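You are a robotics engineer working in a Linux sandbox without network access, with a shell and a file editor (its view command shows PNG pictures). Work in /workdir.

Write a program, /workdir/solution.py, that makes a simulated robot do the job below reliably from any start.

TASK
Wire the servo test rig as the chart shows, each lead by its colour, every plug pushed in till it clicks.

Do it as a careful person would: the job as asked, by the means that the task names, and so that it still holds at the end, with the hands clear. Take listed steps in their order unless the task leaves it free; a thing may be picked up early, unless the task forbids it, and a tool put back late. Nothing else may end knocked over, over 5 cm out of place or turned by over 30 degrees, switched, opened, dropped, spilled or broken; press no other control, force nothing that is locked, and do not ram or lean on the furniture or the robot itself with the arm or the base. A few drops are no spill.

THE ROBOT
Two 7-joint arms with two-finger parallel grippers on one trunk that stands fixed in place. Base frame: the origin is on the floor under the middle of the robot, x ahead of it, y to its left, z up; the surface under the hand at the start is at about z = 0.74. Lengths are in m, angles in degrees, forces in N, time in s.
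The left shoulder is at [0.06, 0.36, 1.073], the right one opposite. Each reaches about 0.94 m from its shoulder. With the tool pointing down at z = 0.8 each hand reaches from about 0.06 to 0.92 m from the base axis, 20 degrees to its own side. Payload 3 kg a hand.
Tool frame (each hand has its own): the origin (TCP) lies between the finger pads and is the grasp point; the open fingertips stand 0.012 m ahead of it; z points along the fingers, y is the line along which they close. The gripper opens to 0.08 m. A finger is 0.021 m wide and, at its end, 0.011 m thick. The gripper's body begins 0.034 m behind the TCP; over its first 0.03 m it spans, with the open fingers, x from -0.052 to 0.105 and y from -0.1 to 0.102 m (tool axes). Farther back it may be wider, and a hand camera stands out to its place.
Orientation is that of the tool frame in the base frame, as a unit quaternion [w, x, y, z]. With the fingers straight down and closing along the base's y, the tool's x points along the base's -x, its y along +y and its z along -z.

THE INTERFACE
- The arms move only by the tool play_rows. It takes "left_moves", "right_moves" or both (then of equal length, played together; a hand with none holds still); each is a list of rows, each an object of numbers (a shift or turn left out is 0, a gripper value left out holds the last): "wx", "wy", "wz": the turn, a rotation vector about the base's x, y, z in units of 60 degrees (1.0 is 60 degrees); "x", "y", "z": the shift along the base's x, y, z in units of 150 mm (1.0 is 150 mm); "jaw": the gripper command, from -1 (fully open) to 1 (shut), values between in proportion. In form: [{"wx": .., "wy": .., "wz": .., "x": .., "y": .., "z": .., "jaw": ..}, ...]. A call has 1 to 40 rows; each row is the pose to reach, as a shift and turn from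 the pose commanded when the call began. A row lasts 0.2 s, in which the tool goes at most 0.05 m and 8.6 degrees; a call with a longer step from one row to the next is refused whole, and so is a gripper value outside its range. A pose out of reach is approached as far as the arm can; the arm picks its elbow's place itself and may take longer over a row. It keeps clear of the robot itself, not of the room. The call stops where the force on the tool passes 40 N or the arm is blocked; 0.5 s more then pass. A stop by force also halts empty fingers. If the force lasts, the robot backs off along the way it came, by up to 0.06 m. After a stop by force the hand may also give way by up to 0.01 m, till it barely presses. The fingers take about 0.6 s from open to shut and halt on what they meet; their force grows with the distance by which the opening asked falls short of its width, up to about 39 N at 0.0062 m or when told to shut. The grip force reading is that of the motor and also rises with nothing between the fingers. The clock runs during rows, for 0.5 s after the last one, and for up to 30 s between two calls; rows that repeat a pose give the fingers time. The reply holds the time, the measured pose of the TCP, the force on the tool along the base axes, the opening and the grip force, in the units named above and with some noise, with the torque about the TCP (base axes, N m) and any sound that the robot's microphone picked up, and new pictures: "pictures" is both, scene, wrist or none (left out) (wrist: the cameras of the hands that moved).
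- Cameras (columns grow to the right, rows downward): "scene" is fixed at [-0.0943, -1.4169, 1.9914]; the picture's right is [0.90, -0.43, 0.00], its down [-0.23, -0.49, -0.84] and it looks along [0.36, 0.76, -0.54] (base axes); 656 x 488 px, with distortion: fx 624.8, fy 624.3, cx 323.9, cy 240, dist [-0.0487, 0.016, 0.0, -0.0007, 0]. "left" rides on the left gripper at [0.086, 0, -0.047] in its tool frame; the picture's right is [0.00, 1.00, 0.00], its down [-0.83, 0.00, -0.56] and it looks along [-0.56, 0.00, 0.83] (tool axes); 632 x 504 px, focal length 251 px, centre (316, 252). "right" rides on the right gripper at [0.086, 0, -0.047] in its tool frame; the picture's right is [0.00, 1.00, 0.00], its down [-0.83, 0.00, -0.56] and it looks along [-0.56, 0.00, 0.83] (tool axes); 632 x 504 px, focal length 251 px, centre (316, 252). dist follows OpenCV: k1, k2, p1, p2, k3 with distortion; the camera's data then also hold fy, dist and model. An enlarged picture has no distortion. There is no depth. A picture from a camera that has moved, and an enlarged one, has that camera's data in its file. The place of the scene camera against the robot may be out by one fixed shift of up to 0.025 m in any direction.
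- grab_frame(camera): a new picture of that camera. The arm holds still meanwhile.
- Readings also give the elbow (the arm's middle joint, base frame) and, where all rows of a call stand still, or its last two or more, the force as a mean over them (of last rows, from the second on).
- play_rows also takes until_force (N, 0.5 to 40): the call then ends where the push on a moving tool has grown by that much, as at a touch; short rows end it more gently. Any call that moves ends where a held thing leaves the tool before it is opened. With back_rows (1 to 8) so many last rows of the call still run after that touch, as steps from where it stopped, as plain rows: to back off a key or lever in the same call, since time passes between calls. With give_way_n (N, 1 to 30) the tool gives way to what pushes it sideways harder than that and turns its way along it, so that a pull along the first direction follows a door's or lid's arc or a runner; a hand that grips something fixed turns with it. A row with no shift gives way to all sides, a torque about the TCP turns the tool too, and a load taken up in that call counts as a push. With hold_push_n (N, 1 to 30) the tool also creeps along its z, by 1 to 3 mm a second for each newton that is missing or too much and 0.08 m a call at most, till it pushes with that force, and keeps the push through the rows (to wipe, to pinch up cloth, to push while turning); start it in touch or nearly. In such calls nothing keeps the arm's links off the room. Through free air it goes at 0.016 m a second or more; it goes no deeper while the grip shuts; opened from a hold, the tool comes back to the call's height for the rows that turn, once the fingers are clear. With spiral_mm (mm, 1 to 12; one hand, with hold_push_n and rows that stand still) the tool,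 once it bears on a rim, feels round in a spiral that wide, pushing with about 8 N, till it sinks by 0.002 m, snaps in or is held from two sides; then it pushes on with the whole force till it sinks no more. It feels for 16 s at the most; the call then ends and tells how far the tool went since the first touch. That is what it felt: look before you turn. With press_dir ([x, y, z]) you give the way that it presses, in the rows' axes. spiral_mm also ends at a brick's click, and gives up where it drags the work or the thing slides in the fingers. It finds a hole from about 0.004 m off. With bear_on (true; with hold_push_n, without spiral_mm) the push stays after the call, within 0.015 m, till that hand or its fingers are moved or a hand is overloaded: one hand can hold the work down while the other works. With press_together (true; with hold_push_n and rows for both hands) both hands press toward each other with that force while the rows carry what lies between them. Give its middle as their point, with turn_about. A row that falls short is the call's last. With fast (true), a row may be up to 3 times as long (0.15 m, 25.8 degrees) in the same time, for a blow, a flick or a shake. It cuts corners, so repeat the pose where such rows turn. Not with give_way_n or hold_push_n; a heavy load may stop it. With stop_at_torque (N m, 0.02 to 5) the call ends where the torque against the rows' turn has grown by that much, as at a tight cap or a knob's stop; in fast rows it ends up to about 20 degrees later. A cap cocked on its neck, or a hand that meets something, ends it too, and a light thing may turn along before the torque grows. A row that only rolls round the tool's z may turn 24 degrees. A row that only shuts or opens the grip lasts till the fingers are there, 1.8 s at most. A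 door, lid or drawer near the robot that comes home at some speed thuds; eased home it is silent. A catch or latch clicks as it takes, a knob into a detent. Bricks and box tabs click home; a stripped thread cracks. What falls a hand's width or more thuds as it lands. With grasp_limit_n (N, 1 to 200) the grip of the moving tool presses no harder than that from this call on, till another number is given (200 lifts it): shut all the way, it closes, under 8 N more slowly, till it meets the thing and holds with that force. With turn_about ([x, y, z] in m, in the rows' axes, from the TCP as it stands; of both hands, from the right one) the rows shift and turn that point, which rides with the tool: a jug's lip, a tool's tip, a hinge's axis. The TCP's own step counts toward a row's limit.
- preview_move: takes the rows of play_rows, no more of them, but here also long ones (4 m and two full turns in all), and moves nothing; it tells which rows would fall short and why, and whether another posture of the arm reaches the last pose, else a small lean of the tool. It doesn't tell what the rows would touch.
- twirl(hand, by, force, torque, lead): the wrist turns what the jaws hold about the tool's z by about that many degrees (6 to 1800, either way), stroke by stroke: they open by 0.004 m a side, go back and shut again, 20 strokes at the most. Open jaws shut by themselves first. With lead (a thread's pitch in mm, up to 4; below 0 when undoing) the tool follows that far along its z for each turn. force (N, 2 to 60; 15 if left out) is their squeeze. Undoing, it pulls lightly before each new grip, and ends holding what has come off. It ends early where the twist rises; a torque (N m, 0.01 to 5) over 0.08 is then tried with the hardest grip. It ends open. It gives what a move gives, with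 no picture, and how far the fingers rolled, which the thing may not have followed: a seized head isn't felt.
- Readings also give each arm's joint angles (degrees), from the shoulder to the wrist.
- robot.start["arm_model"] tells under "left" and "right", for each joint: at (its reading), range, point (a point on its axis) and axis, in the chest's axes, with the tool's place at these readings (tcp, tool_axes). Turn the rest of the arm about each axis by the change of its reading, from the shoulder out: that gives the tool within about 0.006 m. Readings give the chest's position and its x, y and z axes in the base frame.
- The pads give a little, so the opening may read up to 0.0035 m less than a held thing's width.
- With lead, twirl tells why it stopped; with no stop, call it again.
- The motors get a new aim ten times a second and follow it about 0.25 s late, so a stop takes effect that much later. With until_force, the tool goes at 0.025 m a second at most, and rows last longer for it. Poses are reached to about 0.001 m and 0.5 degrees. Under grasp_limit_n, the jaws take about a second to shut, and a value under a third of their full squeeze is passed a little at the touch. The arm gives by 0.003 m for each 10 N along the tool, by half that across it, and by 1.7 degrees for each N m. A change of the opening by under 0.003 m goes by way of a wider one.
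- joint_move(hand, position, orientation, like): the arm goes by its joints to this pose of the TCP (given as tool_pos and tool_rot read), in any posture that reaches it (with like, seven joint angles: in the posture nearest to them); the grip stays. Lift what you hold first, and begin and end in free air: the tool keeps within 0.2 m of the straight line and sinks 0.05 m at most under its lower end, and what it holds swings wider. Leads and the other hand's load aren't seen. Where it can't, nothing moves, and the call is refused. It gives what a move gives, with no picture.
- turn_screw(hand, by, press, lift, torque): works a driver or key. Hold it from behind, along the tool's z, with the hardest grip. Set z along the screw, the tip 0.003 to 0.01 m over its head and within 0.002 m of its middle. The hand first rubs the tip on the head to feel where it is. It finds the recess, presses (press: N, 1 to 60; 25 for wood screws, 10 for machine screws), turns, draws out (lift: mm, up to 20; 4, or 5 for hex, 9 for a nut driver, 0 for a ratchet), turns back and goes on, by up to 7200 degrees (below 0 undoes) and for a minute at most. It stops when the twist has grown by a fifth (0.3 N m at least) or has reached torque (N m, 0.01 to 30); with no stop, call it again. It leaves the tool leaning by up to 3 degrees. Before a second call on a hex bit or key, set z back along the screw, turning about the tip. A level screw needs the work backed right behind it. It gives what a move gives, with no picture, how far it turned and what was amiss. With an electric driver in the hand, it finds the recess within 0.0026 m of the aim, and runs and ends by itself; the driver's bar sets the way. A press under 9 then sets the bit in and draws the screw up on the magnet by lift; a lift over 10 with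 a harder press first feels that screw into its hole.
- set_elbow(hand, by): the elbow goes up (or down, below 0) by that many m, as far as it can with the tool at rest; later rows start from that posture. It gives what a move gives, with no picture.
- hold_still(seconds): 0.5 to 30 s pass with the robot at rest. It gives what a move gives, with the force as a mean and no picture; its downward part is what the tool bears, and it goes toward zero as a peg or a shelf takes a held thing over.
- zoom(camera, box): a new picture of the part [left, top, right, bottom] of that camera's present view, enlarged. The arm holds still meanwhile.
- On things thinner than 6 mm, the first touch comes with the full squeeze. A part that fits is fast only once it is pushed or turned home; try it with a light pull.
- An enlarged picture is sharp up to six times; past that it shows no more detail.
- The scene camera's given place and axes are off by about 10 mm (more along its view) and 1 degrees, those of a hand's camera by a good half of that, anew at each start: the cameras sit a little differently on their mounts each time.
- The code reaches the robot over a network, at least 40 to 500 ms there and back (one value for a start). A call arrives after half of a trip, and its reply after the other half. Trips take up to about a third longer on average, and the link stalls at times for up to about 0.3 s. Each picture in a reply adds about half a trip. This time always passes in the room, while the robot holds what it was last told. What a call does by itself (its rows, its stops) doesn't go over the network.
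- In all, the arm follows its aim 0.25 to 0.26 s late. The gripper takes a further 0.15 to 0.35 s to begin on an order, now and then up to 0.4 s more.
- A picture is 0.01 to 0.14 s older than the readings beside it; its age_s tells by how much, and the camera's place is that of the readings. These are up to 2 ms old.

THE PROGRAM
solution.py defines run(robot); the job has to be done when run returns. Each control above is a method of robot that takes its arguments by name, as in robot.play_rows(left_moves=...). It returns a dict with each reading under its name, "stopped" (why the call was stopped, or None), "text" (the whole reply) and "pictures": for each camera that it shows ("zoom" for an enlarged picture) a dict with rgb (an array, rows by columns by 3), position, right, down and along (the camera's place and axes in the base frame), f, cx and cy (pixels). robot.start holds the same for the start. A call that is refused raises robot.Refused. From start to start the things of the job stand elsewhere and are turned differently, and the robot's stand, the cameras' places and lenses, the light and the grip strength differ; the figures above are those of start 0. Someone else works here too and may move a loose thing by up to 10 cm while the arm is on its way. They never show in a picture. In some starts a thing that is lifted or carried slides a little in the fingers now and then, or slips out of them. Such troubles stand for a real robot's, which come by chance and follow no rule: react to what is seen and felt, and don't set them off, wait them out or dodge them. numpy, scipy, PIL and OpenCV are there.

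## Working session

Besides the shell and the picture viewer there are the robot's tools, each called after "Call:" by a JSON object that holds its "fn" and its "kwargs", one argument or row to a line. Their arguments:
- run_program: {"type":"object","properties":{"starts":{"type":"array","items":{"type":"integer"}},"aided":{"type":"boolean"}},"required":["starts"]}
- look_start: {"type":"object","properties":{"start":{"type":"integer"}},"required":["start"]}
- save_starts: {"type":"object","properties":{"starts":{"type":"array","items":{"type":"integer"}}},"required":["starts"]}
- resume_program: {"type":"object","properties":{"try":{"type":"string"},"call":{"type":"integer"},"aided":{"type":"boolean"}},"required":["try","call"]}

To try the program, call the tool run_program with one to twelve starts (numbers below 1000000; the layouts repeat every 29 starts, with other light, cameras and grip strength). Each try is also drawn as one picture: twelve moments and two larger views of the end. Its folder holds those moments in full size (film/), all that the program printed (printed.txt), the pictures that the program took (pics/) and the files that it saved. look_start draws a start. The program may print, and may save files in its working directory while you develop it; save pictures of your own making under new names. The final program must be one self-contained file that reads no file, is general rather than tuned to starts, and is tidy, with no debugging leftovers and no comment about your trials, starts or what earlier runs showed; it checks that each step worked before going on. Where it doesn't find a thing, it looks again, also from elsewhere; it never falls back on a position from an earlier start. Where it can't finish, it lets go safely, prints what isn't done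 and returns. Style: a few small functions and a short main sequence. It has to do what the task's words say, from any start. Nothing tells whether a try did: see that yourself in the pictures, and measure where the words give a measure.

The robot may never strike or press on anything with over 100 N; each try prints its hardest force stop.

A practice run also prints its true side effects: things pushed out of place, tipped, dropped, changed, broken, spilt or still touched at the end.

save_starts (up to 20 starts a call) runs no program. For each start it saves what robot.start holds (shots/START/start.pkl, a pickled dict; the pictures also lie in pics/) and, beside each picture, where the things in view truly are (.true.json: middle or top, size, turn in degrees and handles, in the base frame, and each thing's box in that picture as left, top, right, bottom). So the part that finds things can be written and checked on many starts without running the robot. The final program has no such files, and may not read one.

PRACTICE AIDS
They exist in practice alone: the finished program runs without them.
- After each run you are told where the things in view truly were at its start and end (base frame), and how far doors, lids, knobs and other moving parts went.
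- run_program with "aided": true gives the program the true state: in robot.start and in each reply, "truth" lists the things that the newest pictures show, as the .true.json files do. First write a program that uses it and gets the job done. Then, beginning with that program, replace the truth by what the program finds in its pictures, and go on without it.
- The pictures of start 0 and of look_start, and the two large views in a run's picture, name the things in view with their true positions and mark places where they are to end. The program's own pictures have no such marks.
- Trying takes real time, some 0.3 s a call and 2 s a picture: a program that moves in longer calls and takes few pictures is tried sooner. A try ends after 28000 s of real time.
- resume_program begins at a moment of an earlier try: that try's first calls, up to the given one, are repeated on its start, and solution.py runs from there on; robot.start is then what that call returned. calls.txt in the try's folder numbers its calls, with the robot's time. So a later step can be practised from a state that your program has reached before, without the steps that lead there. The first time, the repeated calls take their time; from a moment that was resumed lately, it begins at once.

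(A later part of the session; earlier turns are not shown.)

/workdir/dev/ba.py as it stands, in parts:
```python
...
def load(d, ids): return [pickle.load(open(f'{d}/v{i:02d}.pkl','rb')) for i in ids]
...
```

Call:
{"fn": "run_program", "kwargs": {
  "starts": [604,605,606,607,608,40612,40613,77732,77733,290015,290016,290017]
}}

```text
start 604: the program ran to its end; ended at 503 s after 304 calls; force stops 0; side effects: none; picture: runs/027_start604/film.png
truly, at the start (base frame, m): yellow stop lead middle [0.61, 0.1, 0.743]; yellow stop plug middle [0.711, 0.13, 0.747], turned -88.0 degrees; yellow stop plug middle [0.713, 0.078, 0.747], turned -88.0 degrees; red power lead middle [0.582, 0.225, 0.743]; red power plug middle [0.663, 0.289, 0.747], turned -67.0 degrees; red power plug middle [0.684, 0.241, 0.747], turned -67.0 degrees; green bus lead middle [0.526, -0.147, 0.743]; green bus plug middle [0.623, -0.108, 0.747], turned -82.0 degrees; green bus plug middle [0.63, -0.16, 0.747], turned -82.0 degrees; white bus lead middle [0.566, -0.037, 0.743]; white bus plug middle [0.647, 0.03, 0.747], turned -64.0 degrees; white bus plug middle [0.669, -0.017, 0.747], turned -64.0 degrees; green trial ball middle [0.715, -0.395, 0.758], turned 90.0 degrees; red trial ball middle [0.715, -0.445, 0.758], turned 90.0 degrees
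truly, at the end (base frame, m): yellow stop lead middle [0.663, 0.197, 0.762]; yellow stop plug middle [0.753, 0.285, 0.782], turned -89.0 degrees; yellow stop plug middle [0.753, 0.113, 0.782], turned -90.0 degrees; red power lead middle [0.657, 0.129, 0.763]; red power plug middle [0.751, 0.195, 0.782], turned -90.0 degrees; red power plug middle [0.751, 0.065, 0.782], turned -90.0 degrees; green bus lead middle [0.663, -0.072, 0.766]; green bus plug middle [0.752, 0.017, 0.782], turned -90.0 degrees; green bus plug middle [0.753, -0.163, 0.782], turned -90.0 degrees; white bus lead middle [0.66, -0.129, 0.763]; white bus plug middle [0.752, -0.053, 0.782], turned -90.0 degrees; white bus plug middle [0.753, -0.207, 0.782], turned -90.0 degrees; orange jaw middle [0.567, -0.486, 0.748], turned 120.0 degrees; white jaw middle [0.628, -0.487, 0.748], turned 120.0 degrees; green trial ball middle [0.715, -0.395, 0.758], turned 90.0 degrees; red trial ball middle [0.715, -0.445, 0.758], turned 90.0 degrees

start 605: the program ran to its end; ended at 508 s after 307 calls; force stops 0; side effects: none; picture: runs/027_start605/film.png
truly, at the start (base frame, m): yellow stop lead middle [0.602, 0.119, 0.743]; yellow stop plug middle [0.687, 0.181, 0.747], turned -69.0 degrees; yellow stop plug middle [0.706, 0.132, 0.747], turned -69.0 degrees; red power lead middle [0.577, 0.232, 0.743]; red power plug middle [0.666, 0.285, 0.747], turned -74.0 degrees; red power plug middle [0.68, 0.235, 0.747], turned -74.0 degrees; green bus lead middle [0.48, -0.046, 0.743]; green bus plug middle [0.582, -0.025, 0.747], turned -92.0 degrees; green bus plug middle [0.58, -0.077, 0.747], turned -92.0 degrees; white bus lead middle [0.585, 0.017, 0.743]; white bus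 plug middle [0.689, 0.017, 0.747], turned -104.0 degrees; white bus plug middle [0.676, -0.033, 0.747], turned -104.0 degrees; green trial ball middle [0.715, -0.395, 0.758], turned 90.0 degrees; orange jaw middle [0.566, -0.486, 0.748], turned 120.0 degrees; red trial ball middle [0.715, -0.445, 0.758], turned 90.0 degrees; white jaw middle [0.628, -0.487, 0.748], turned 120.0 degrees
truly, at the end (base frame, m): yellow stop lead middle [0.663, 0.198, 0.762]; yellow stop plug middle [0.753, 0.285, 0.782], turned -90.0 degrees; yellow stop plug middle [0.753, 0.113, 0.782], turned -90.0 degrees; red power lead middle [0.657, 0.13, 0.763]; red power plug middle [0.751, 0.195, 0.782], turned -90.0 degrees; red power plug middle [0.751, 0.065, 0.782], turned -90.0 degrees; green bus lead middle [0.663, -0.072, 0.766]; green bus plug middle [0.752, 0.017, 0.782], turned -90.0 degrees; green bus plug middle [0.753, -0.163, 0.782], turned -90.0 degrees; white bus lead middle [0.66, -0.13, 0.763]; white bus plug middle [0.752, -0.053, 0.782], turned -89.0 degrees; white bus plug middle [0.752, -0.207, 0.782], turned -90.0 degrees; orange jaw middle [0.566, -0.486, 0.748], turned 120.0 degrees; white jaw middle [0.628, -0.487, 0.748], turned 120.0 degrees; green trial ball middle [0.715, -0.395, 0.758], turned 90.0 degrees; red trial ball middle [0.715, -0.445, 0.758], turned 90.0 degrees

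start 606: the program ran to its end; ended at 553 s after 310 calls; force stops 0; side effects: none; picture: runs/027_start606/film.png
truly, at the start (base frame, m): yellow stop lead middle [0.604, 0.193, 0.743]; yellow stop plug middle [0.699, 0.238, 0.747], turned -79.0 degrees; yellow stop plug middle [0.709, 0.186, 0.747], turned -79.0 degrees; red power lead middle [0.588, 0.297, 0.743]; red power plug middle [0.668, 0.362, 0.747], turned -66.0 degrees; red power plug middle [0.69, 0.314, 0.747], turned -66.0 degrees; green bus lead middle [0.485, -0.077, 0.744]; green bus plug middle [0.576, -0.025, 0.748], turned -74.0 degrees; green bus plug middle [0.59, -0.075, 0.747], turned -74.0 degrees; white bus lead middle [0.564, -0.021, 0.743]; white bus plug middle [0.652, 0.035, 0.747], turned -72.0 degrees; white bus plug middle [0.669, -0.014, 0.747], turned -72.0 degrees
truly, at the end (base frame, m): yellow stop lead middle [0.664, 0.247, 0.762]; yellow stop plug middle [0.753, 0.335, 0.782], turned -90.0 degrees; yellow stop plug middle [0.753, 0.163, 0.782], turned -90.0 degrees; red power lead middle [0.657, 0.179, 0.763]; red power plug middle [0.751, 0.245, 0.782], turned -90.0 degrees; red power plug middle [0.751, 0.115, 0.782], turned -90.0 degrees; green bus lead middle [0.663, -0.022, 0.766]; green bus plug middle [0.752, 0.067, 0.782], turned -90.0 degrees; green bus plug middle [0.752, -0.113, 0.782], turned -90.0 degrees; white bus lead middle [0.661, -0.084, 0.762]; white bus plug middle [0.752, -0.003, 0.782], turned -90.0 degrees; white bus plug middle [0.752, -0.157, 0.782], turned -90.0 degrees; orange jaw middle [0.566, -0.436, 0.748], turned 120.0 degrees; white jaw middle [0.628, -0.437, 0.748], turned 120.0 degrees; green trial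 ball middle [0.715, -0.345, 0.758], turned 90.0 degrees; red trial ball middle [0.715, -0.395, 0.758], turned 90.0 degrees

start 607: the program ran to its end; ended at 497 s after 300 calls; force stops 0; side effects: none; picture: runs/027_start607/film.png
truly, at the start (base frame, m): yellow stop lead middle [0.577, 0.109, 0.743]; yellow stop plug middle [0.674, 0.149, 0.747], turned -82.0 degrees; yellow stop plug middle [0.681, 0.097, 0.747], turned -82.0 degrees; red power lead middle [0.597, 0.252, 0.743]; red power plug middle [0.699, 0.241, 0.747], turned -111.0 degrees; red power plug middle [0.681, 0.192, 0.747], turned -111.0 degrees; green bus lead middle [0.564, -0.161, 0.743]; green bus plug middle [0.662, -0.127, 0.747], turned -85.0 degrees; green bus plug middle [0.667, -0.178, 0.747], turned -85.0 degrees; white bus lead middle [0.572, -0.025, 0.743]; white bus plug middle [0.659, 0.033, 0.747], turned -70.0 degrees; white bus plug middle [0.676, -0.016, 0.747], turned -70.0 degrees; green trial ball middle [0.715, -0.395, 0.758], turned 90.0 degrees; red trial ball middle [0.715, -0.445, 0.758], turned 90.0 degrees; orange jaw middle [0.567, -0.486, 0.748], turned 120.0 degrees
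truly, at the end (base frame, m): yellow stop lead middle [0.663, 0.198, 0.761]; yellow stop plug middle [0.753, 0.285, 0.782], turned -90.0 degrees; yellow stop plug middle [0.753, 0.113, 0.782], turned -90.0 degrees; red power lead middle [0.657, 0.13, 0.762]; red power plug middle [0.751, 0.195, 0.782], turned -90.0 degrees; red power plug middle [0.751, 0.065, 0.782], turned -90.0 degrees; green bus lead middle [0.663, -0.072, 0.766]; green bus plug middle [0.752, 0.017, 0.782], turned -90.0 degrees; green bus plug middle [0.753, -0.162, 0.782], turned -90.0 degrees; white bus lead middle [0.66, -0.129, 0.763]; white bus plug middle [0.752, -0.053, 0.782], turned -90.0 degrees; white bus plug middle [0.753, -0.207, 0.782], turned -90.0 degrees; orange jaw middle [0.567, -0.486, 0.748], turned 120.0 degrees; white jaw middle [0.628, -0.487, 0.748], turned 120.0 degrees; green trial ball middle [0.715, -0.395, 0.758], turned 90.0 degrees; red trial ball middle [0.715, -0.445, 0.758], turned 90.0 degrees

start 608: the program ran to its end; ended at 556 s after 306 calls; force stops 0; side effects: none; picture: runs/027_start608/film.png
truly, at the start (base frame, m): yellow stop lead middle [0.546, 0.146, 0.743]; yellow stop plug middle [0.646, 0.176, 0.747], turned -88.0 degrees; yellow stop plug middle [0.648, 0.124, 0.747], turned -88.0 degrees; red power lead middle [0.576, 0.252, 0.743]; red power plug middle [0.675, 0.279, 0.747], turned -90.0 degrees; red power plug middle [0.676, 0.227, 0.747], turned -90.0 degrees; green bus lead middle [0.582, -0.075, 0.743]; green bus plug middle [0.685, -0.057, 0.747], turned -94.0 degrees; green bus plug middle [0.681, -0.108, 0.747], turned -94.0 degrees; white bus lead middle [0.573, 0.045, 0.743]; white bus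 plug middle [0.677, 0.035, 0.747], turned -110.0 degrees; white bus plug middle [0.66, -0.014, 0.747], turned -110.0 degrees; green trial ball middle [0.715, -0.345, 0.758], turned 90.0 degrees; red trial ball middle [0.715, -0.395, 0.758], turned 90.0 degrees
truly, at the end (base frame, m): yellow stop lead middle [0.664, 0.248, 0.762]; yellow stop plug middle [0.753, 0.335, 0.782], turned -90.0 degrees; yellow stop plug middle [0.753, 0.163, 0.782], turned -90.0 degrees; red power lead middle [0.657, 0.18, 0.763]; red power plug middle [0.751, 0.245, 0.782], turned -90.0 degrees; red power plug middle [0.751, 0.115, 0.782], turned -90.0 degrees; green bus lead middle [0.663, -0.022, 0.765]; green bus plug middle [0.752, 0.067, 0.782], turned -90.0 degrees; green bus plug middle [0.753, -0.113, 0.782], turned -90.0 degrees; white bus lead middle [0.66, -0.08, 0.762]; white bus plug middle [0.752, -0.003, 0.782], turned -90.0 degrees; white bus plug middle [0.752, -0.157, 0.782], turned -90.0 degrees; orange jaw middle [0.566, -0.436, 0.748], turned 120.0 degrees; white jaw middle [0.628, -0.437, 0.748], turned 120.0 degrees; green trial ball middle [0.715, -0.345, 0.758], turned 90.0 degrees; red trial ball middle [0.715, -0.395, 0.758], turned 90.0 degrees

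start 40612: the program ran to its end; ended at 591 s after 316 calls; force stops 0; side effects: none; picture: runs/027_start40612/film.png
truly, at the start (base frame, m): yellow stop lead middle [0.588, 0.145, 0.743]; yellow stop plug middle [0.693, 0.141, 0.747], turned -104.0 degrees; yellow stop plug middle [0.677, 0.091, 0.747], turned -107.0 degrees; red power lead middle [0.519, 0.175, 0.744]; red power plug middle [0.624, 0.174, 0.747], turned -104.0 degrees; red power plug middle [0.606, 0.125, 0.748], turned -105.0 degrees; green bus lead middle [0.579, -0.091, 0.745]; green bus plug middle [0.68, -0.135, 0.747], turned -124.0 degrees; green bus plug middle [0.639, -0.169, 0.747], turned -125.0 degrees; white bus lead middle [0.584, -0.037, 0.744]; white bus plug middle [0.655, 0.034, 0.747], turned -62.0 degrees; white bus plug middle [0.688, -0.008, 0.747], turned -62.0 degrees; green trial ball middle [0.715, -0.395, 0.758], turned 90.0 degrees
truly, at the end (base frame, m): yellow stop lead middle [0.664, 0.198, 0.762]; yellow stop plug middle [0.753, 0.285, 0.782], turned -90.0 degrees; yellow stop plug middle [0.753, 0.113, 0.782], turned -90.0 degrees; red power lead middle [0.657, 0.129, 0.763]; red power plug middle [0.751, 0.195, 0.782], turned -90.0 degrees; red power plug middle [0.751, 0.065, 0.782], turned -90.0 degrees; green bus lead middle [0.664, -0.072, 0.763]; green bus plug middle [0.753, 0.017, 0.782], turned -90.0 degrees; green bus plug middle [0.752, -0.163, 0.782], turned -90.0 degrees; white bus lead middle [0.66, -0.13, 0.763]; white bus plug middle [0.752, -0.053, 0.782], turned -90.0 degrees; white bus plug middle [0.752, -0.207, 0.782], turned -90.0 degrees; orange jaw middle [0.566, -0.486, 0.748], turned 120.0 degrees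; white jaw middle [0.628, -0.487, 0.748], turned 120.0 degrees; green trial ball middle [0.715, -0.395, 0.758], turned 90.0 degrees; red trial ball middle [0.715, -0.445, 0.758], turned 90.0 degrees

start 40613: the program ran to its end; ended at 554 s after 309 calls; force stops 0; side effects: none; picture: runs/027_start40613/film.png
truly, at the start (base frame, m): yellow stop lead middle [0.595, 0.069, 0.744]; yellow stop plug middle [0.698, 0.055, 0.747], turned -114.0 degrees; yellow stop plug middle [0.68, 0.006, 0.747], turned -112.0 degrees; red power lead middle [0.535, 0.118, 0.744]; red power plug middle [0.617, 0.182, 0.747], turned -67.0 degrees; red power plug middle [0.636, 0.133, 0.748], turned -64.0 degrees; green bus lead middle [0.483, -0.139, 0.743]; green bus plug middle [0.587, -0.129, 0.747], turned -99.0 degrees; green bus plug middle [0.579, -0.18, 0.747], turned -99.0 degrees; white bus lead middle [0.612, -0.11, 0.743]; white bus plug middle [0.699, -0.091, 0.747], turned -71.0 degrees; white bus plug middle [0.716, -0.14, 0.747], turned -71.0 degrees; green trial ball middle [0.715, -0.445, 0.758], turned 90.0 degrees; red trial ball middle [0.715, -0.495, 0.758], turned 90.0 degrees; white jaw middle [0.628, -0.537, 0.748], turned 120.0 degrees; orange jaw middle [0.566, -0.536, 0.748], turned 120.0 degrees
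truly, at the end (base frame, m): yellow stop lead middle [0.663, 0.148, 0.762]; yellow stop plug middle [0.753, 0.235, 0.782], turned -90.0 degrees; yellow stop plug middle [0.753, 0.063, 0.782], turned -90.0 degrees; red power lead middle [0.658, 0.077, 0.762]; red power plug middle [0.751, 0.145, 0.782], turned -90.0 degrees; red power plug middle [0.751, 0.015, 0.782], turned -90.0 degrees; green bus lead middle [0.663, -0.122, 0.765]; green bus plug middle [0.753, -0.033, 0.782], turned -90.0 degrees; green bus plug middle [0.753, -0.213, 0.782], turned -90.0 degrees; white bus lead middle [0.664, -0.165, 0.764]; white bus plug middle [0.752, -0.103, 0.782], turned -89.0 degrees; white bus plug middle [0.753, -0.257, 0.782], turned -90.0 degrees; orange jaw middle [0.566, -0.536, 0.748], turned 120.0 degrees; green trial ball middle [0.715, -0.445, 0.758], turned 90.0 degrees; white jaw middle [0.628, -0.537, 0.748], turned 120.0 degrees; red trial ball middle [0.715, -0.495, 0.758], turned 90.0 degrees

start 77732: the program ran to its end; ended at 619 s after 341 calls; force stops 0; side effects: none; picture: runs/027_start77732/film.png
truly, at the start (base frame, m): yellow stop lead middle [0.588, 0.145, 0.743]; yellow stop plug middle [0.692, 0.141, 0.747], turned -104.0 degrees; yellow stop plug middle [0.677, 0.092, 0.747], turned -107.0 degrees; red power lead middle [0.519, 0.175, 0.744]; red power plug middle [0.624, 0.174, 0.747], turned -104.0 degrees; red power plug middle [0.606, 0.125, 0.748], turned -104.0 degrees; green bus lead middle [0.579, -0.091, 0.745]; green bus plug middle [0.68, -0.135, 0.747], turned -124.0 degrees; green bus plug middle [0.639, -0.169, 0.747], turned -125.0 degrees; white bus lead middle [0.584, -0.037, 0.744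]; white bus plug middle [0.655, 0.034, 0.747], turned -62.0 degrees; white bus plug middle [0.688, -0.008, 0.747], turned -62.0 degrees; green trial ball middle [0.715, -0.395, 0.758], turned 90.0 degrees; red trial ball middle [0.715, -0.445, 0.758], turned 90.0 degrees; white jaw middle [0.628, -0.487, 0.748], turned 120.0 degrees; yellow trial ball middle [0.715, -0.495, 0.758], turned 90.0 degrees
truly, at the end (base frame, m): yellow stop lead middle [0.664, 0.197, 0.762]; yellow stop plug middle [0.753, 0.285, 0.782], turned -90.0 degrees; yellow stop plug middle [0.753, 0.113, 0.782], turned -90.0 degrees; red power lead middle [0.657, 0.13, 0.763]; red power plug middle [0.751, 0.195, 0.782], turned -90.0 degrees; red power plug middle [0.751, 0.065, 0.782], turned -90.0 degrees; green bus lead middle [0.665, -0.072, 0.762]; green bus plug middle [0.752, 0.017, 0.782], turned -90.0 degrees; green bus plug middle [0.753, -0.163, 0.782], turned -90.0 degrees; white bus lead middle [0.661, -0.133, 0.762]; white bus plug middle [0.752, -0.053, 0.782], turned -90.0 degrees; white bus plug middle [0.753, -0.207, 0.782], turned -90.0 degrees; orange jaw middle [0.567, -0.486, 0.748], turned 120.0 degrees; white jaw middle [0.628, -0.487, 0.748], turned 120.0 degrees; green trial ball middle [0.715, -0.395, 0.758], turned 90.0 degrees; red trial ball middle [0.715, -0.445, 0.758], turned 90.0 degrees

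start 77733: the program ran to its end; ended at 547 s after 305 calls; force stops 0; side effects: none; picture: runs/027_start77733/film.png
truly, at the start (base frame, m): yellow stop lead middle [0.595, 0.069, 0.744]; yellow stop plug middle [0.698, 0.055, 0.747], turned -114.0 degrees; yellow stop plug middle [0.68, 0.006, 0.747], turned -112.0 degrees; red power lead middle [0.535, 0.118, 0.744]; red power plug middle [0.617, 0.182, 0.747], turned -67.0 degrees; red power plug middle [0.636, 0.133, 0.748], turned -64.0 degrees; green bus lead middle [0.483, -0.139, 0.743]; green bus plug middle [0.587, -0.129, 0.747], turned -99.0 degrees; green bus plug middle [0.579, -0.18, 0.747], turned -99.0 degrees; white bus lead middle [0.612, -0.11, 0.743]; white bus plug middle [0.699, -0.091, 0.747], turned -71.0 degrees; white bus plug middle [0.716, -0.14, 0.747], turned -71.0 degrees; green trial ball middle [0.715, -0.445, 0.758], turned 90.0 degrees; red trial ball middle [0.715, -0.495, 0.758], turned 90.0 degrees; white jaw middle [0.628, -0.537, 0.748], turned 120.0 degrees; orange jaw middle [0.566, -0.536, 0.748], turned 120.0 degrees
truly, at the end (base frame, m): yellow stop lead middle [0.664, 0.148, 0.762]; yellow stop plug middle [0.753, 0.235, 0.782], turned -90.0 degrees; yellow stop plug middle [0.753, 0.063, 0.782], turned -90.0 degrees; red power lead middle [0.658, 0.077, 0.762]; red power plug middle [0.751, 0.145, 0.782], turned -90.0 degrees; red power plug middle [0.751, 0.015, 0.782], turned -90.0 degrees; green bus lead middle [0.664, -0.122, 0.765]; green bus plug middle [0.752, -0.033, 0.782], turned -90.0 degrees; green bus plug middle [0.752, -0.213, 0.782], turned -90.0 degrees; white bus lead middle [0.665, -0.165, 0.764]; white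 bus plug middle [0.752, -0.103, 0.782], turned -90.0 degrees; white bus plug middle [0.752, -0.257, 0.782], turned -90.0 degrees; orange jaw middle [0.566, -0.536, 0.748], turned 120.0 degrees; green trial ball middle [0.715, -0.445, 0.758], turned 90.0 degrees; white jaw middle [0.628, -0.537, 0.748], turned 120.0 degrees; red trial ball middle [0.715, -0.495, 0.758], turned 90.0 degrees

start 290015: the program ran to its end; ended at 596 s after 305 calls; force stops 0; side effects: none; picture: runs/027_start290015/film.png
truly, at the start (base frame, m): yellow stop lead middle [0.567, 0.142, 0.745]; yellow stop plug middle [0.667, 0.177, 0.747], turned -85.0 degrees; yellow stop plug middle [0.668, 0.122, 0.748], turned -85.0 degrees; red power lead middle [0.522, 0.244, 0.743]; red power plug middle [0.61, 0.299, 0.747], turned -73.0 degrees; red power plug middle [0.625, 0.249, 0.747], turned -73.0 degrees; green bus lead middle [0.574, -0.105, 0.743]; green bus plug middle [0.664, -0.051, 0.747], turned -73.0 degrees; green bus plug middle [0.679, -0.101, 0.747], turned -73.0 degrees; white bus lead middle [0.61, 0.089, 0.743]; white bus plug middle [0.714, 0.076, 0.747], turned -112.0 degrees; white bus plug middle [0.695, 0.028, 0.747], turned -112.0 degrees; green trial ball middle [0.715, -0.345, 0.758], turned 90.0 degrees; red trial ball middle [0.715, -0.395, 0.758], turned 90.0 degrees; white jaw middle [0.628, -0.437, 0.748], turned 120.0 degrees; orange jaw middle [0.567, -0.436, 0.748], turned 120.0 degrees
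truly, at the end (base frame, m): yellow stop lead middle [0.663, 0.248, 0.762]; yellow stop plug middle [0.753, 0.335, 0.782], turned -90.0 degrees; yellow stop plug middle [0.753, 0.163, 0.782], turned -90.0 degrees; red power lead middle [0.657, 0.18, 0.763]; red power plug middle [0.751, 0.245, 0.782], turned -90.0 degrees; red power plug middle [0.751, 0.115, 0.782], turned -90.0 degrees; green bus lead middle [0.663, -0.023, 0.765]; green bus plug middle [0.752, 0.067, 0.782], turned -90.0 degrees; green bus plug middle [0.753, -0.113, 0.782], turned -90.0 degrees; white bus lead middle [0.66, -0.079, 0.763]; white bus plug middle [0.752, -0.003, 0.782], turned -90.0 degrees; white bus plug middle [0.753, -0.157, 0.782], turned -90.0 degrees; orange jaw middle [0.567, -0.436, 0.748], turned 120.0 degrees; white jaw middle [0.628, -0.437, 0.748], turned 120.0 degrees; green trial ball middle [0.715, -0.345, 0.758], turned 90.0 degrees; red trial ball middle [0.715, -0.395, 0.758], turned 90.0 degrees

start 290016: the program ran to its end; ended at 513 s after 308 calls; force stops 0; side effects: none; picture: runs/027_start290016/film.png
truly, at the start (base frame, m): yellow stop lead middle [0.557, 0.117, 0.746]; yellow stop plug middle [0.66, 0.102, 0.747], turned -115.0 degrees; yellow stop plug middle [0.64, 0.054, 0.747], turned -111.0 degrees; red power lead middle [0.532, 0.172, 0.743]; red power plug middle [0.598, 0.251, 0.747], turned -54.0 degrees; red power plug middle [0.628, 0.209, 0.747], turned -54.0 degrees; green bus lead middle [0.524, -0.064, 0.743]; green bus plug middle [0.627, -0.076, 0.747], turned -111.0 degrees; green bus plug middle [0.609, -0.125, 0.747], turned -111.0 degrees; white bus lead middle [0.611, 0.011, 0.743];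 white bus plug middle [0.715, 0.024, 0.747], turned -97.0 degrees; white bus plug middle [0.709, -0.027, 0.747], turned -97.0 degrees; green trial ball middle [0.715, -0.395, 0.758], turned 90.0 degrees
truly, at the end (base frame, m): yellow stop lead middle [0.664, 0.198, 0.762]; yellow stop plug middle [0.753, 0.285, 0.782], turned -90.0 degrees; yellow stop plug middle [0.753, 0.113, 0.782], turned -90.0 degrees; red power lead middle [0.657, 0.13, 0.763]; red power plug middle [0.751, 0.195, 0.782], turned -90.0 degrees; red power plug middle [0.751, 0.066, 0.782], turned -91.0 degrees; green bus lead middle [0.663, -0.072, 0.766]; green bus plug middle [0.752, 0.017, 0.782], turned -90.0 degrees; green bus plug middle [0.753, -0.162, 0.782], turned -90.0 degrees; white bus lead middle [0.66, -0.13, 0.763]; white bus plug middle [0.752, -0.053, 0.782], turned -90.0 degrees; white bus plug middle [0.752, -0.207, 0.782], turned -90.0 degrees; orange jaw middle [0.567, -0.486, 0.748], turned 120.0 degrees; white jaw middle [0.628, -0.487, 0.748], turned 120.0 degrees; green trial ball middle [0.715, -0.395, 0.758], turned 90.0 degrees; red trial ball middle [0.715, -0.445, 0.758], turned 90.0 degrees

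start 290017: the program ran to its end; ended at 571 s after 308 calls; force stops 0; side effects: none; picture: runs/027_start290017/film.png
truly, at the start (base frame, m): yellow stop lead middle [0.564, 0.032, 0.743]; yellow stop plug middle [0.659, 0.077, 0.747], turned -79.0 degrees; yellow stop plug middle [0.668, 0.026, 0.747], turned -79.0 degrees; red power lead middle [0.526, 0.21, 0.743]; red power plug middle [0.629, 0.21, 0.747], turned -105.0 degrees; red power plug middle [0.615, 0.16, 0.747], turned -105.0 degrees; green bus lead middle [0.588, -0.139, 0.743]; green bus plug middle [0.686, -0.17, 0.747], turned -120.0 degrees; green bus plug middle [0.662, -0.214, 0.747], turned -122.0 degrees; white bus lead middle [0.614, -0.077, 0.745]; white bus plug middle [0.712, -0.046, 0.747], turned -86.0 degrees; white bus plug middle [0.719, -0.097, 0.747], turned -90.0 degrees; green trial ball middle [0.715, -0.445, 0.758], turned 90.0 degrees; red trial ball middle [0.715, -0.495, 0.758], turned 90.0 degrees; yellow trial ball middle [0.715, -0.545, 0.758], turned 90.0 degrees; white jaw middle [0.628, -0.537, 0.748], turned 120.0 degrees
truly, at the end (base frame, m): yellow stop lead middle [0.663, 0.148, 0.762]; yellow stop plug middle [0.753, 0.235, 0.782], turned -90.0 degrees; yellow stop plug middle [0.753, 0.063, 0.782], turned -90.0 degrees; red power lead middle [0.657, 0.079, 0.763]; red power plug middle [0.751, 0.145, 0.782], turned -89.0 degrees; red power plug middle [0.751, 0.015, 0.782], turned -90.0 degrees; green bus lead middle [0.663, -0.122, 0.765]; green bus plug middle [0.752, -0.033, 0.782], turned -90.0 degrees; green bus plug middle [0.753, -0.213, 0.782], turned -90.0 degrees; white bus lead middle [0.66, -0.18, 0.763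]; white bus plug middle [0.752, -0.103, 0.782], turned -90.0 degrees; white bus plug middle [0.752, -0.257, 0.782], turned -90.0 degrees; orange jaw middle [0.566, -0.536, 0.748], turned 120.0 degrees; green trial ball middle [0.715, -0.445, 0.758], turned 90.0 degrees; white jaw middle [0.628, -0.537, 0.748], turned 120.0 degrees; red trial ball middle [0.715, -0.495, 0.758], turned 90.0 degrees
```

```bash
cd /workdir; cat runs/02[367]_*/printed.txt | wc -c; cat runs/027_start604/pics/$(ls runs/027_start604/pics | grep zoom.json | head -1) | head -c 600; echo; cat > dev/kinds.py <<'E'
import glob,json,sys,os
for d in sorted(glob.glob('runs/02[367]_start*')):
    seq=''
    for f in sorted(glob.glob(d+'/pics/*.json'),key=lambda f:int(os.path.basename(f).split('_')[0])):
        if f.endswith('true.json') or os.path.basename(f).startswith('000'): continue
        j=json.load(open(f)); p=j.get('position',[0,0,0])
        if 'zoom' not in f: seq+='s'
        elif p[2]<0.875 and abs(j['along'][2]+0.91)<0.04 and j['f']>700: seq+='H'
        elif p[2]<0.92: seq+='c'
        elif p[2]<1.015: seq+='|'
        else: seq+='u'
    print(d[5:].ljust(16),'H',seq.count('H'),'c',seq.count('c'),'|',seq.count('|'),seq)
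E
python3 dev/kinds.py
```

```text
0
{"position": [0.5946, -0.104, 1.0672], "right": [0.0018, 1.0, 0.0039], "down": [0.9873, -0.0024, 0.1588], "along": [0.1588, 0.0036, -0.9873], "f": 592.8, "cx": 405.6, "cy": 460.7, "age_s": 0.037}
023_start580     H 8 c 14 | 12 sssssssssssssssuscscscscscscscH|scH|scH|scH|scH|scH|scH|scH|||||
023_start581     H 8 c 14 | 12 sssssssssssssssuscscscscscscscH|scH|scH|scH|scH|scH|scH|scH|||||
023_start582     H 9 c 16 | 14 sssssssssssssssuscscscscscscscH|scHH|scH|sc|sc|sscH|scH|scH|scH|scH|||||
023_start583     H 8 c 14 | 12 sssssssssssssssuscscscscscscscH|scH|scH|scH|scH|scH|scH|scH|||||
023_start584     H 8 c 14 | 12 sssssssssssssssuscscscscscscscH|scH|scH|scH|scH|scH|scH|scH|||||
023_start585     H 8 c 14 | 12 sssssssssssssssuscscscscscscscH|scH|scH|scH|scH|scH|scH|scH|||||
023_start586     H 8 c 14 | 12 sssssssssssssssuscscscscscscscH|scH|scH|scH|scH|scH|scH|scH|||||
023_start587     H 8 c 14 | 12 sssssssssssssssuscscscscscscscH|scH|scH|scH|scH|scH|scH|scH|||||
023_start588     H 8 c 14 | 12 sssssssssssssssuscscscscscscscH|scH|scH|scH|scH|scH|scH|scH|||||
023_start589     H 8 c 14 | 12 sssssssssssssssuscscscscscscscH|scH|scH|scH|scH|scH|scH|scH|||||
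023_start590     H 8 c 14 | 12 sssssssssssssssuscscscscscscscH|scH|scH|scH|scH|scH|scH|scH|||||
023_start591     H 8 c 14 | 12 sssssssssssssssuscscscscscscscH|scH|scH|scH|scH|scH|scH|scH|||||
026_start592     H 8 c 15 | 12 sssssssssssssssucsuscscscscscscscH|scH|scH|scH|scH|scH|scH|scH|||||
026_start593     H 8 c 14 | 12 sssssssssssssssuscscscscscscscH|scH|scH|scH|scH|scH|scH|scH|||||
026_start594     H 8 c 14 | 12 sssssssssssssssuscscscscscscscH|scH|scH|scH|scH|scH|scH|scH|||||
026_start595     H 8 c 14 | 12 sssssssssssssssuscscscscscscscH|scH|scH|scH|scH|scH|scH|scH|||||
026_start596     H 8 c 14 | 12 sssssssssssssssuscscscscscscscH|scH|scH|scH|scH|scH|scH|scH|||||
026_start597     H 8 c 14 | 12 sssssssssssssssuscscscscscscscH|scH|scH|scH|scH|scH|scH|scH|||||
026_start598     H 8 c 14 | 12 sssssssssssssssuscscscscscscscH|scH|scH|scH|scH|scH|scH|scH|||||
026_start599     H 9 c 14 | 12 sssssssssssssssuscscscscscscscH|scH|scH|scH|scH|scHH|scH|scH|||||
026_start600     H 8 c 14 | 12 sssssssssssssssuscscscscscscscH|scH|scH|scH|scH|scH|scH|scH|||||
026_start601     H 8 c 14 | 12 sssssssssssssssuscscscscscscscH|scH|scH|scH|scH|scH|scH|scH|||||
026_start602     H 8 c 14 | 12 sssssssssssssssuscscscscscscscH|scH|scH|scH|scH|scH|scH|scH|||||
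026_start603     H 8 c 14 | 12 sssssssssssssssuscscscscscscscH|scH|scH|scH|scH|scH|scH|scH|||||
027_start290015  H 8 c 14 | 12 sssssssssssssssuscscscscscscscH|scH|scH|scH|scH|scH|scH|scH|||||
027_start290016  H 8 c 14 | 12 sssssssssssssssuscscscscscscscH|scH|scH|scH|scH|scH|scH|scH|||||
027_start290017  H 8 c 14 | 12 sssssssssssssssuscscscscscscscH|scH|scH|scH|scH|scH|scH|scH|||||
027_start40612   H 8 c 15 | 12 sssssssssssssssucsuscscscscscscscH|scH|scH|scH|scH|scH|scH|scH|||||
027_start40613   H 8 c 14 | 12 sssssssssssssssuscscscscscscscH|scH|scH|scH|scH|scH|scH|scH|||||
027_start604     H 8 c 14 | 12 sssssssssssssssuscscscscscscscH|scH|scH|scH|scH|scH|scH|scH|||||
027_start605     H 8 c 14 | 12 sssssssssssssssuscscscscscscscH|scH|scH|scH|scH|scH|scH|scH|||||
027_start606     H 8 c 14 | 12 sssssssssssssssuscscscscscscscH|scH|scH|scH|scH|scH|scH|scH|||||
027_start607     H 8 c 14 | 12 sssssssssssssssuscscscscscscscH|scH|scH|scH|scH|scH|scH|scH|||||
027_start608     H 8 c 14 | 12 sssssssssssssssuscscscscscscscH|scH|scH|scH|scH|scH|scH|scH|||||
027_start77732   H 10 c 15 | 12 sssssssssssssssucsuscscscscscscscH|scHHH|scH|scH|scH|scH|scH|scH|||||
027_start77733   H 8 c 14 | 12 sssssssssssssssuscscscscscscscH|scH|scH|scH|scH|scH|scH|scH|||||
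```

```bash
cd /workdir && cat > dev/odd.py <<'E'
import glob,os,cv2,numpy as np,json
def zs(d): return sorted(glob.glob(f'runs/{d}/pics/*zoom.png'),key=lambda f:int(os.path.basename(f).split('_')[0]))
def mont(fs,out,cols):
    ims=[]
    for f in fs:
        im=cv2.resize(cv2.imread(f),(379,302)); cv2.putText(im,f.split('/')[1][9:]+' '+os.path.basename(f)[:3],(4,18),0,0.6,(0,255,255),2); ims.append(im)
    while len(ims)%cols: ims.append(np.zeros_like(ims[0]))
    cv2.imwrite(out,np.vstack([np.hstack(ims[i:i+cols]) for i in range(0,len(ims),cols)]))
a=zs('023_start582'); b=zs('026_start599'); c=zs('027_start77732')
mont(a[10:25],'pics/m1.png',5)
mont(b[22:26]+c[12:18],'pics/m2.png',5)
E
python3 dev/odd.py; sed -n '150,250p' runs/023_start582/calls.txt | awk '{printf "%s:%s:%s ", $1,$2,substr($4,1,1)}'; echo; echo; sed -n '165,225p' runs/027_start77732/calls.txt | awk '{printf "%s:%s:%s ", $1,$2,substr($4,1,1)}'
```

```text
150:257.3:p 151:258.3:p 152:261.9:p 153:261.9:z 154:263.8:p 155:265.0:p 156:265.9:p 157:266.9:p 158:267.9:p 159:279.2:p 160:280.9:p 161:282.5:p 162:282.6:z 163:284.5:p 164:285.7:p 165:286.6:p 166:287.6:p 167:288.5:p 168:293.8:p 169:294.8:p 170:296.4:p 171:297.3:p 172:298.9:p 173:298.9:z 174:301.5:p 175:301.6:g 176:306.6:p 177:306.6:z 178:308.0:p 179:309.8:p 180:310.9:p 181:312.1:p 182:313.1:p 183:315.2:p 184:315.3:z 185:317.2:p 186:318.2:p 187:319.1:p 188:324.2:p 189:325.4:p 190:326.9:p 191:327.9:p 192:329.4:p 193:329.4:z 194:331.3:p 195:331.3:g 196:336.7:p 197:340.3:p 198:340.3:z 199:341.8:p 200:345.2:p 201:345.2:z 202:347.2:p 203:347.2:g 204:354.6:p 205:354.6:z 206:356.0:p 207:359.4:p 208:359.4:z 209:361.2:p 210:361.3:g 211:370.6:p 212:372.9:p 213:372.9:g 214:377.1:p 215:380.4:p 216:380.5:z 217:381.8:p 218:383.6:p 219:384.8:p 220:385.9:p 221:386.9:p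 222:390.3:p 223:390.6:z 224:392.5:p 225:393.7:p 226:394.6:p 227:399.6:p 228:400.8:p 229:402.4:p 230:403.3:p 231:404.7:p 232:404.7:z 233:406.5:p 234:406.6:g 235:411.4:p 236:414.5:p 237:414.6:z 238:415.9:p 239:417.7:p 240:418.9:p 241:420.0:p 242:421.0:p 243:423.8:p 244:423.8:z 245:425.7:p 246:426.7:p 247:427.7:p 248:428.6:p 249:429.6:p 250:434.4:p 

165:312.7:z 166:315.0:p 167:315.2:g 168:320.4:p 169:320.7:z 170:322.3:p 171:324.3:p 172:325.8:p 173:327.1:p 174:328.3:p 175:332.1:p 176:332.3:z 177:334.5:p 178:335.8:p 179:337.0:p 180:340.6:p 181:342.5:p 182:344.6:p 183:344.8:z 184:347.0:p 185:348.2:p 186:351.7:p 187:353.7:p 188:355.6:p 189:355.9:z 190:358.3:p 191:359.6:p 192:360.8:p 193:365.9:p 194:367.2:p 195:369.0:p 196:370.1:p 197:371.6:p 198:371.9:z 199:374.9:p 200:377.6:p 201:377.8:g 202:384.1:p 203:384.4:z 204:386.0:p 205:387.8:p 206:389.2:p 207:390.5:p 208:391.6:p 209:394.2:p 210:394.4:z 211:396.6:p 212:397.7:p 213:398.9:p 214:400.0:p 215:401.1:p 216:406.2:p 217:407.3:p 218:409.1:p 219:410.2:p 220:411.7:p 221:411.9:z 222:414.1:p 223:414.3:g 224:422.2:p 225:422.4:z 
```

View /workdir/pics/m1.png

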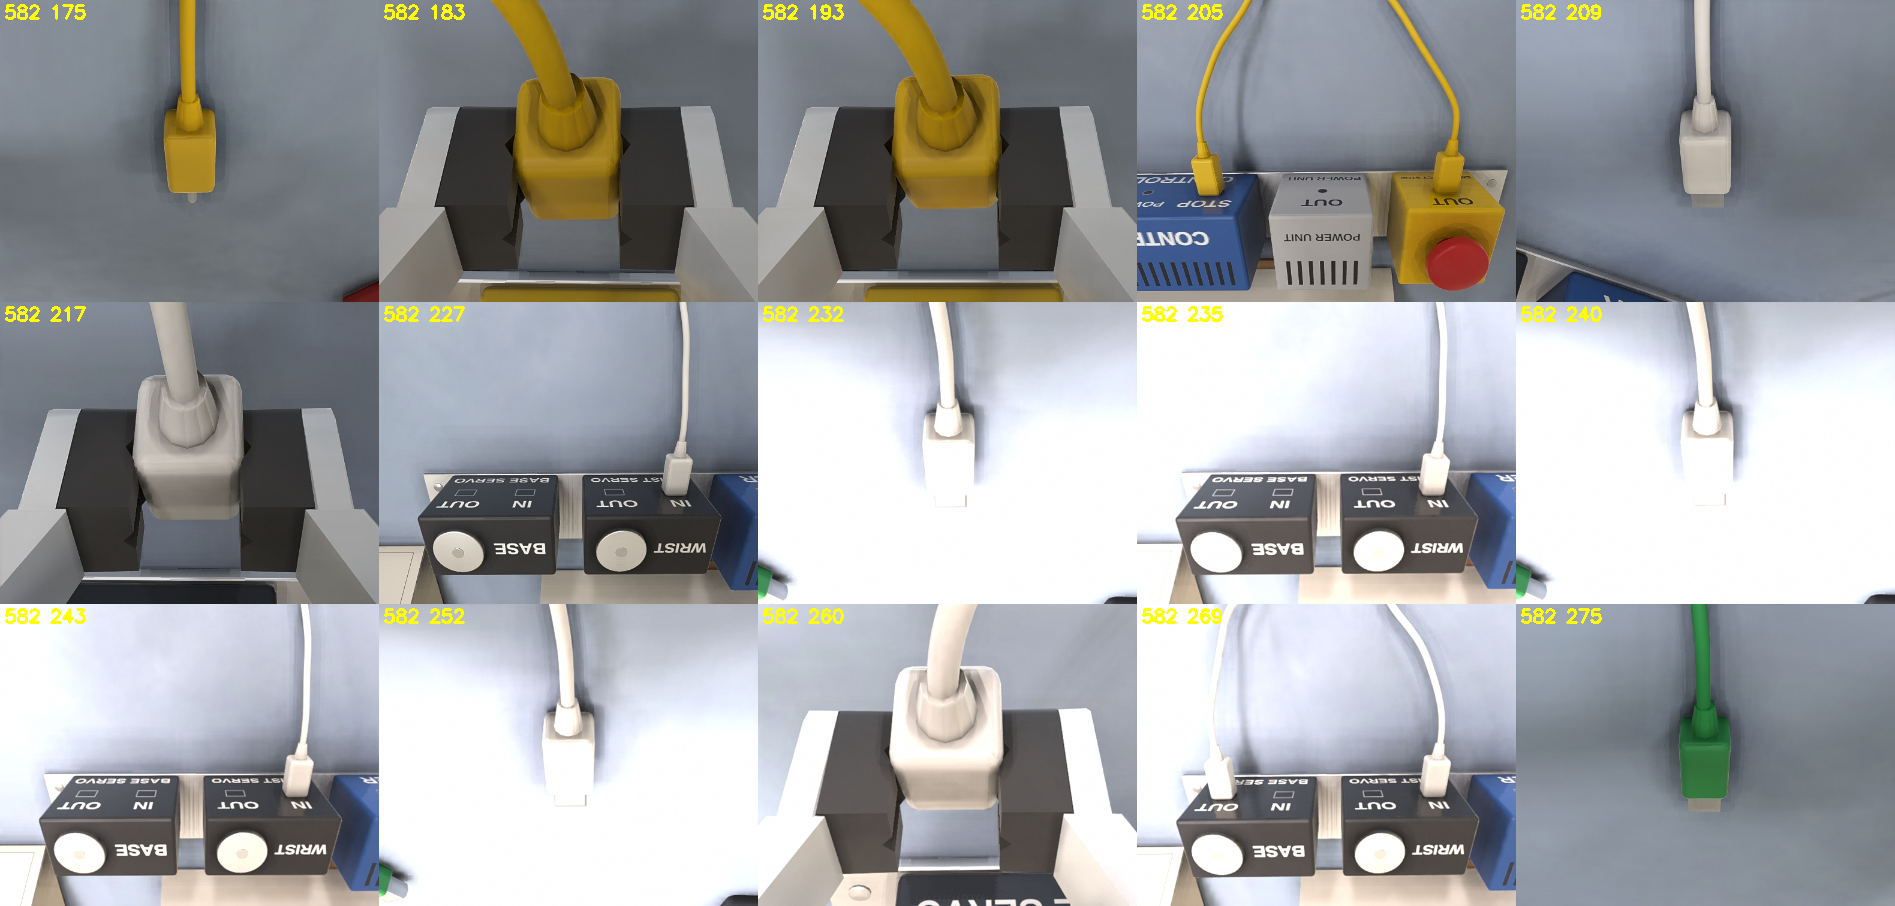

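View /workdir/pics/m2.png

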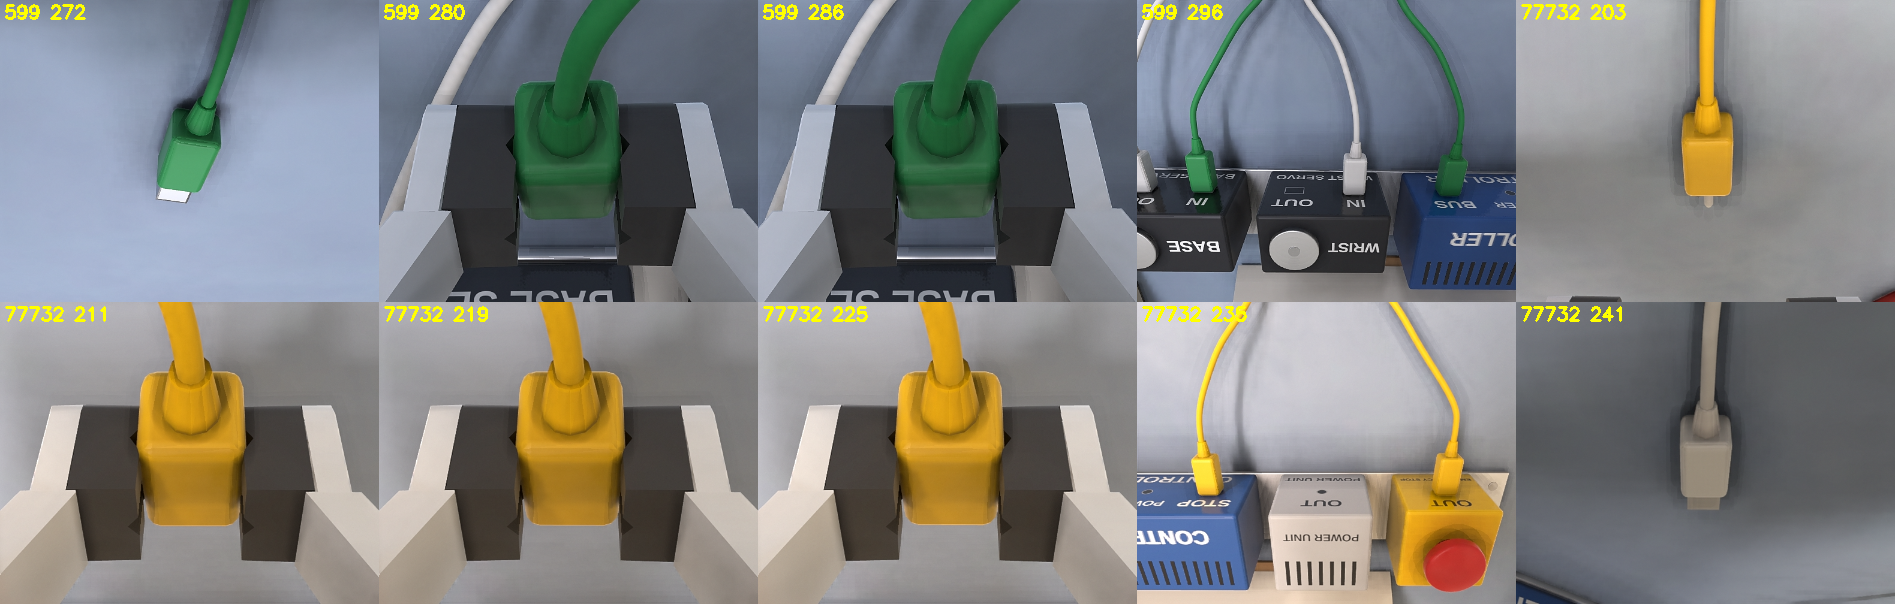

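```bash
cd /workdir && python3 - <<'E'
import glob,os,cv2,numpy as np,json
fs=sorted(glob.glob('runs/023_start582/pics/*.png'),key=lambda f:int(os.path.basename(f).split('_')[0]))
sel=[f for f in fs if 205<=int(os.path.basename(f).split('_')[0])<=300 and 'zoom' not in f]
ims=[]
for f in sel[:8]:
    im=cv2.resize(cv2.imread(f),(474,378)); cv2.putText(im,os.path.basename(f),(4,18),0,0.6,(0,0,255),2); ims.append(im)
while len(ims)%4: ims.append(np.zeros_like(ims[0]))
cv2.imwrite('pics/m.png',np.vstack([np.hstack(ims[i:i+4]) for i in range(0,len(ims),4)]))
# share of blown-out pixels over all unaided final runs
for d in sorted(glob.glob('runs/02[367]_start*')):
    fs=sorted(glob.glob(d+'/pics/*.png'),key=lambda f:int(os.path.basename(f).split('_')[0]))
    s=[(int(os.path.basename(f).split('_')[0]),(cv2.imread(f).min(2)>245).mean(),np.median(cv2.imread(f))) for f in fs]
    print(d[9:],'median range',int(min(x[2] for x in s)),int(max(x[2] for x in s)),[(n,round(b,2)) for n,b,m in s if b>0.1])
E
```

```text
start580 median range 89 184 []
start581 median range 104 198 []
start582 median range 103 255 [(22, np.float64(0.17)), (27, np.float64(0.27)), (32, np.float64(0.17)), (34, np.float64(0.19)), (39, np.float64(0.21)), (42, np.float64(0.27)), (79, np.float64(0.49)), (232, np.float64(0.63)), (235, np.float64(0.35)), (238, np.float64(0.25)), (240, np.float64(0.72)), (243, np.float64(0.15)), (245, np.float64(0.48)), (252, np.float64(0.6)), (260, np.float64(0.14)), (269, np.float64(0.2)), (271, np.float64(0.2)), (299, np.float64(0.77)), (307, np.float64(0.14)), (318, np.float64(0.14))]
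start583 median range 104 194 []
start584 median range 94 191 []
start585 median range 121 206 []
start586 median range 82 149 []
start587 median range 95 171 []
start588 median range 91 187 []
start589 median range 87 177 []
start590 median range 86 156 []
start591 median range 63 162 []
start592 median range 77 141 []
start593 median range 93 179 []
start594 median range 103 168 []
start595 median range 105 197 []
start596 median range 96 184 []
start597 median range 93 180 []
start598 median range 121 236 []
start599 median range 94 169 []
start600 median range 100 185 []
start601 median range 73 163 []
start602 median range 90 167 []
start603 median range 100 194 []
start290015 median range 103 176 []
start290016 median range 88 162 []
start290017 median range 93 188 []
start40612 median range 94 169 []
start40613 median range 105 208 []
start604 median range 105 207 []
start605 median range 102 197 []
start606 median range 106 195 []
start607 median range 84 156 []
start608 median range 82 175 []
start77732 median range 85 219 [(125, np.float64(0.16)), (160, np.float64(0.12)), (177, np.float64(0.13)), (201, np.float64(0.14))]
start77733 median range 95 176 []
```

View /workdir/pics/m.png

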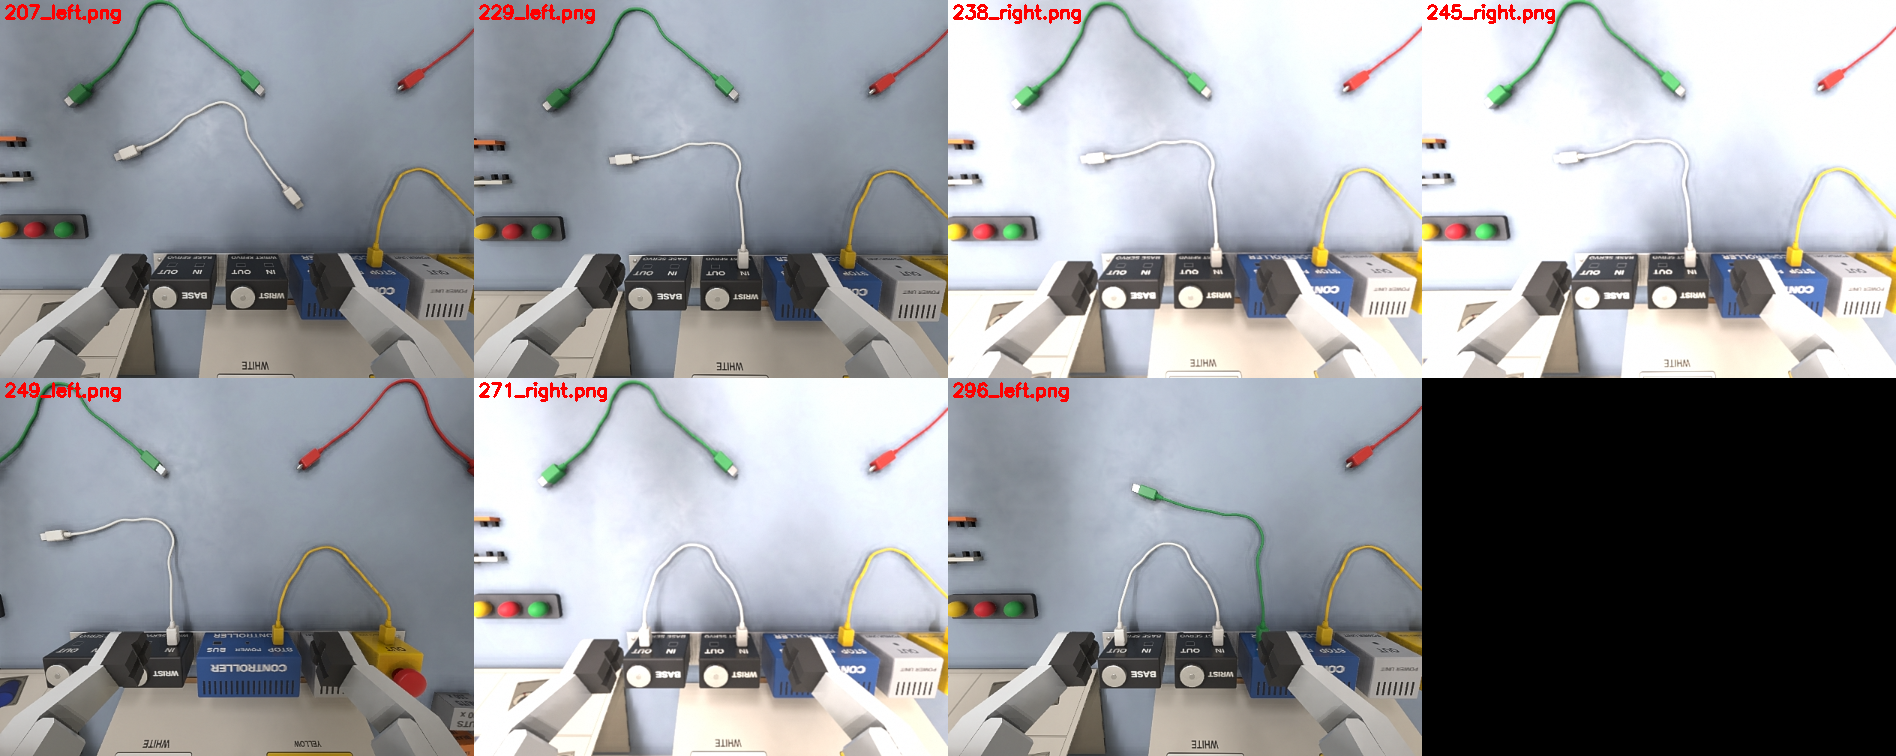

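```bash
cd /workdir && ls shots | wc -l; ls shots | tr '\n' ' '; ls shots/$(ls shots | head -1) shots/$(ls shots | head -1)/pics
```

```text
32
0 1 10 11 12 13 14 15 16 17 18 19 2 20 21 22 23 24 25 26 27 28 29 3 30 31 4 5 6 7 8 9 shots/0:
pics
start.pkl

shots/0/pics:
000_left.json
000_left.png
000_left.true.json
000_right.json
000_right.png
000_right.true.json
000_scene.json
000_scene.png
000_scene.true.json
```

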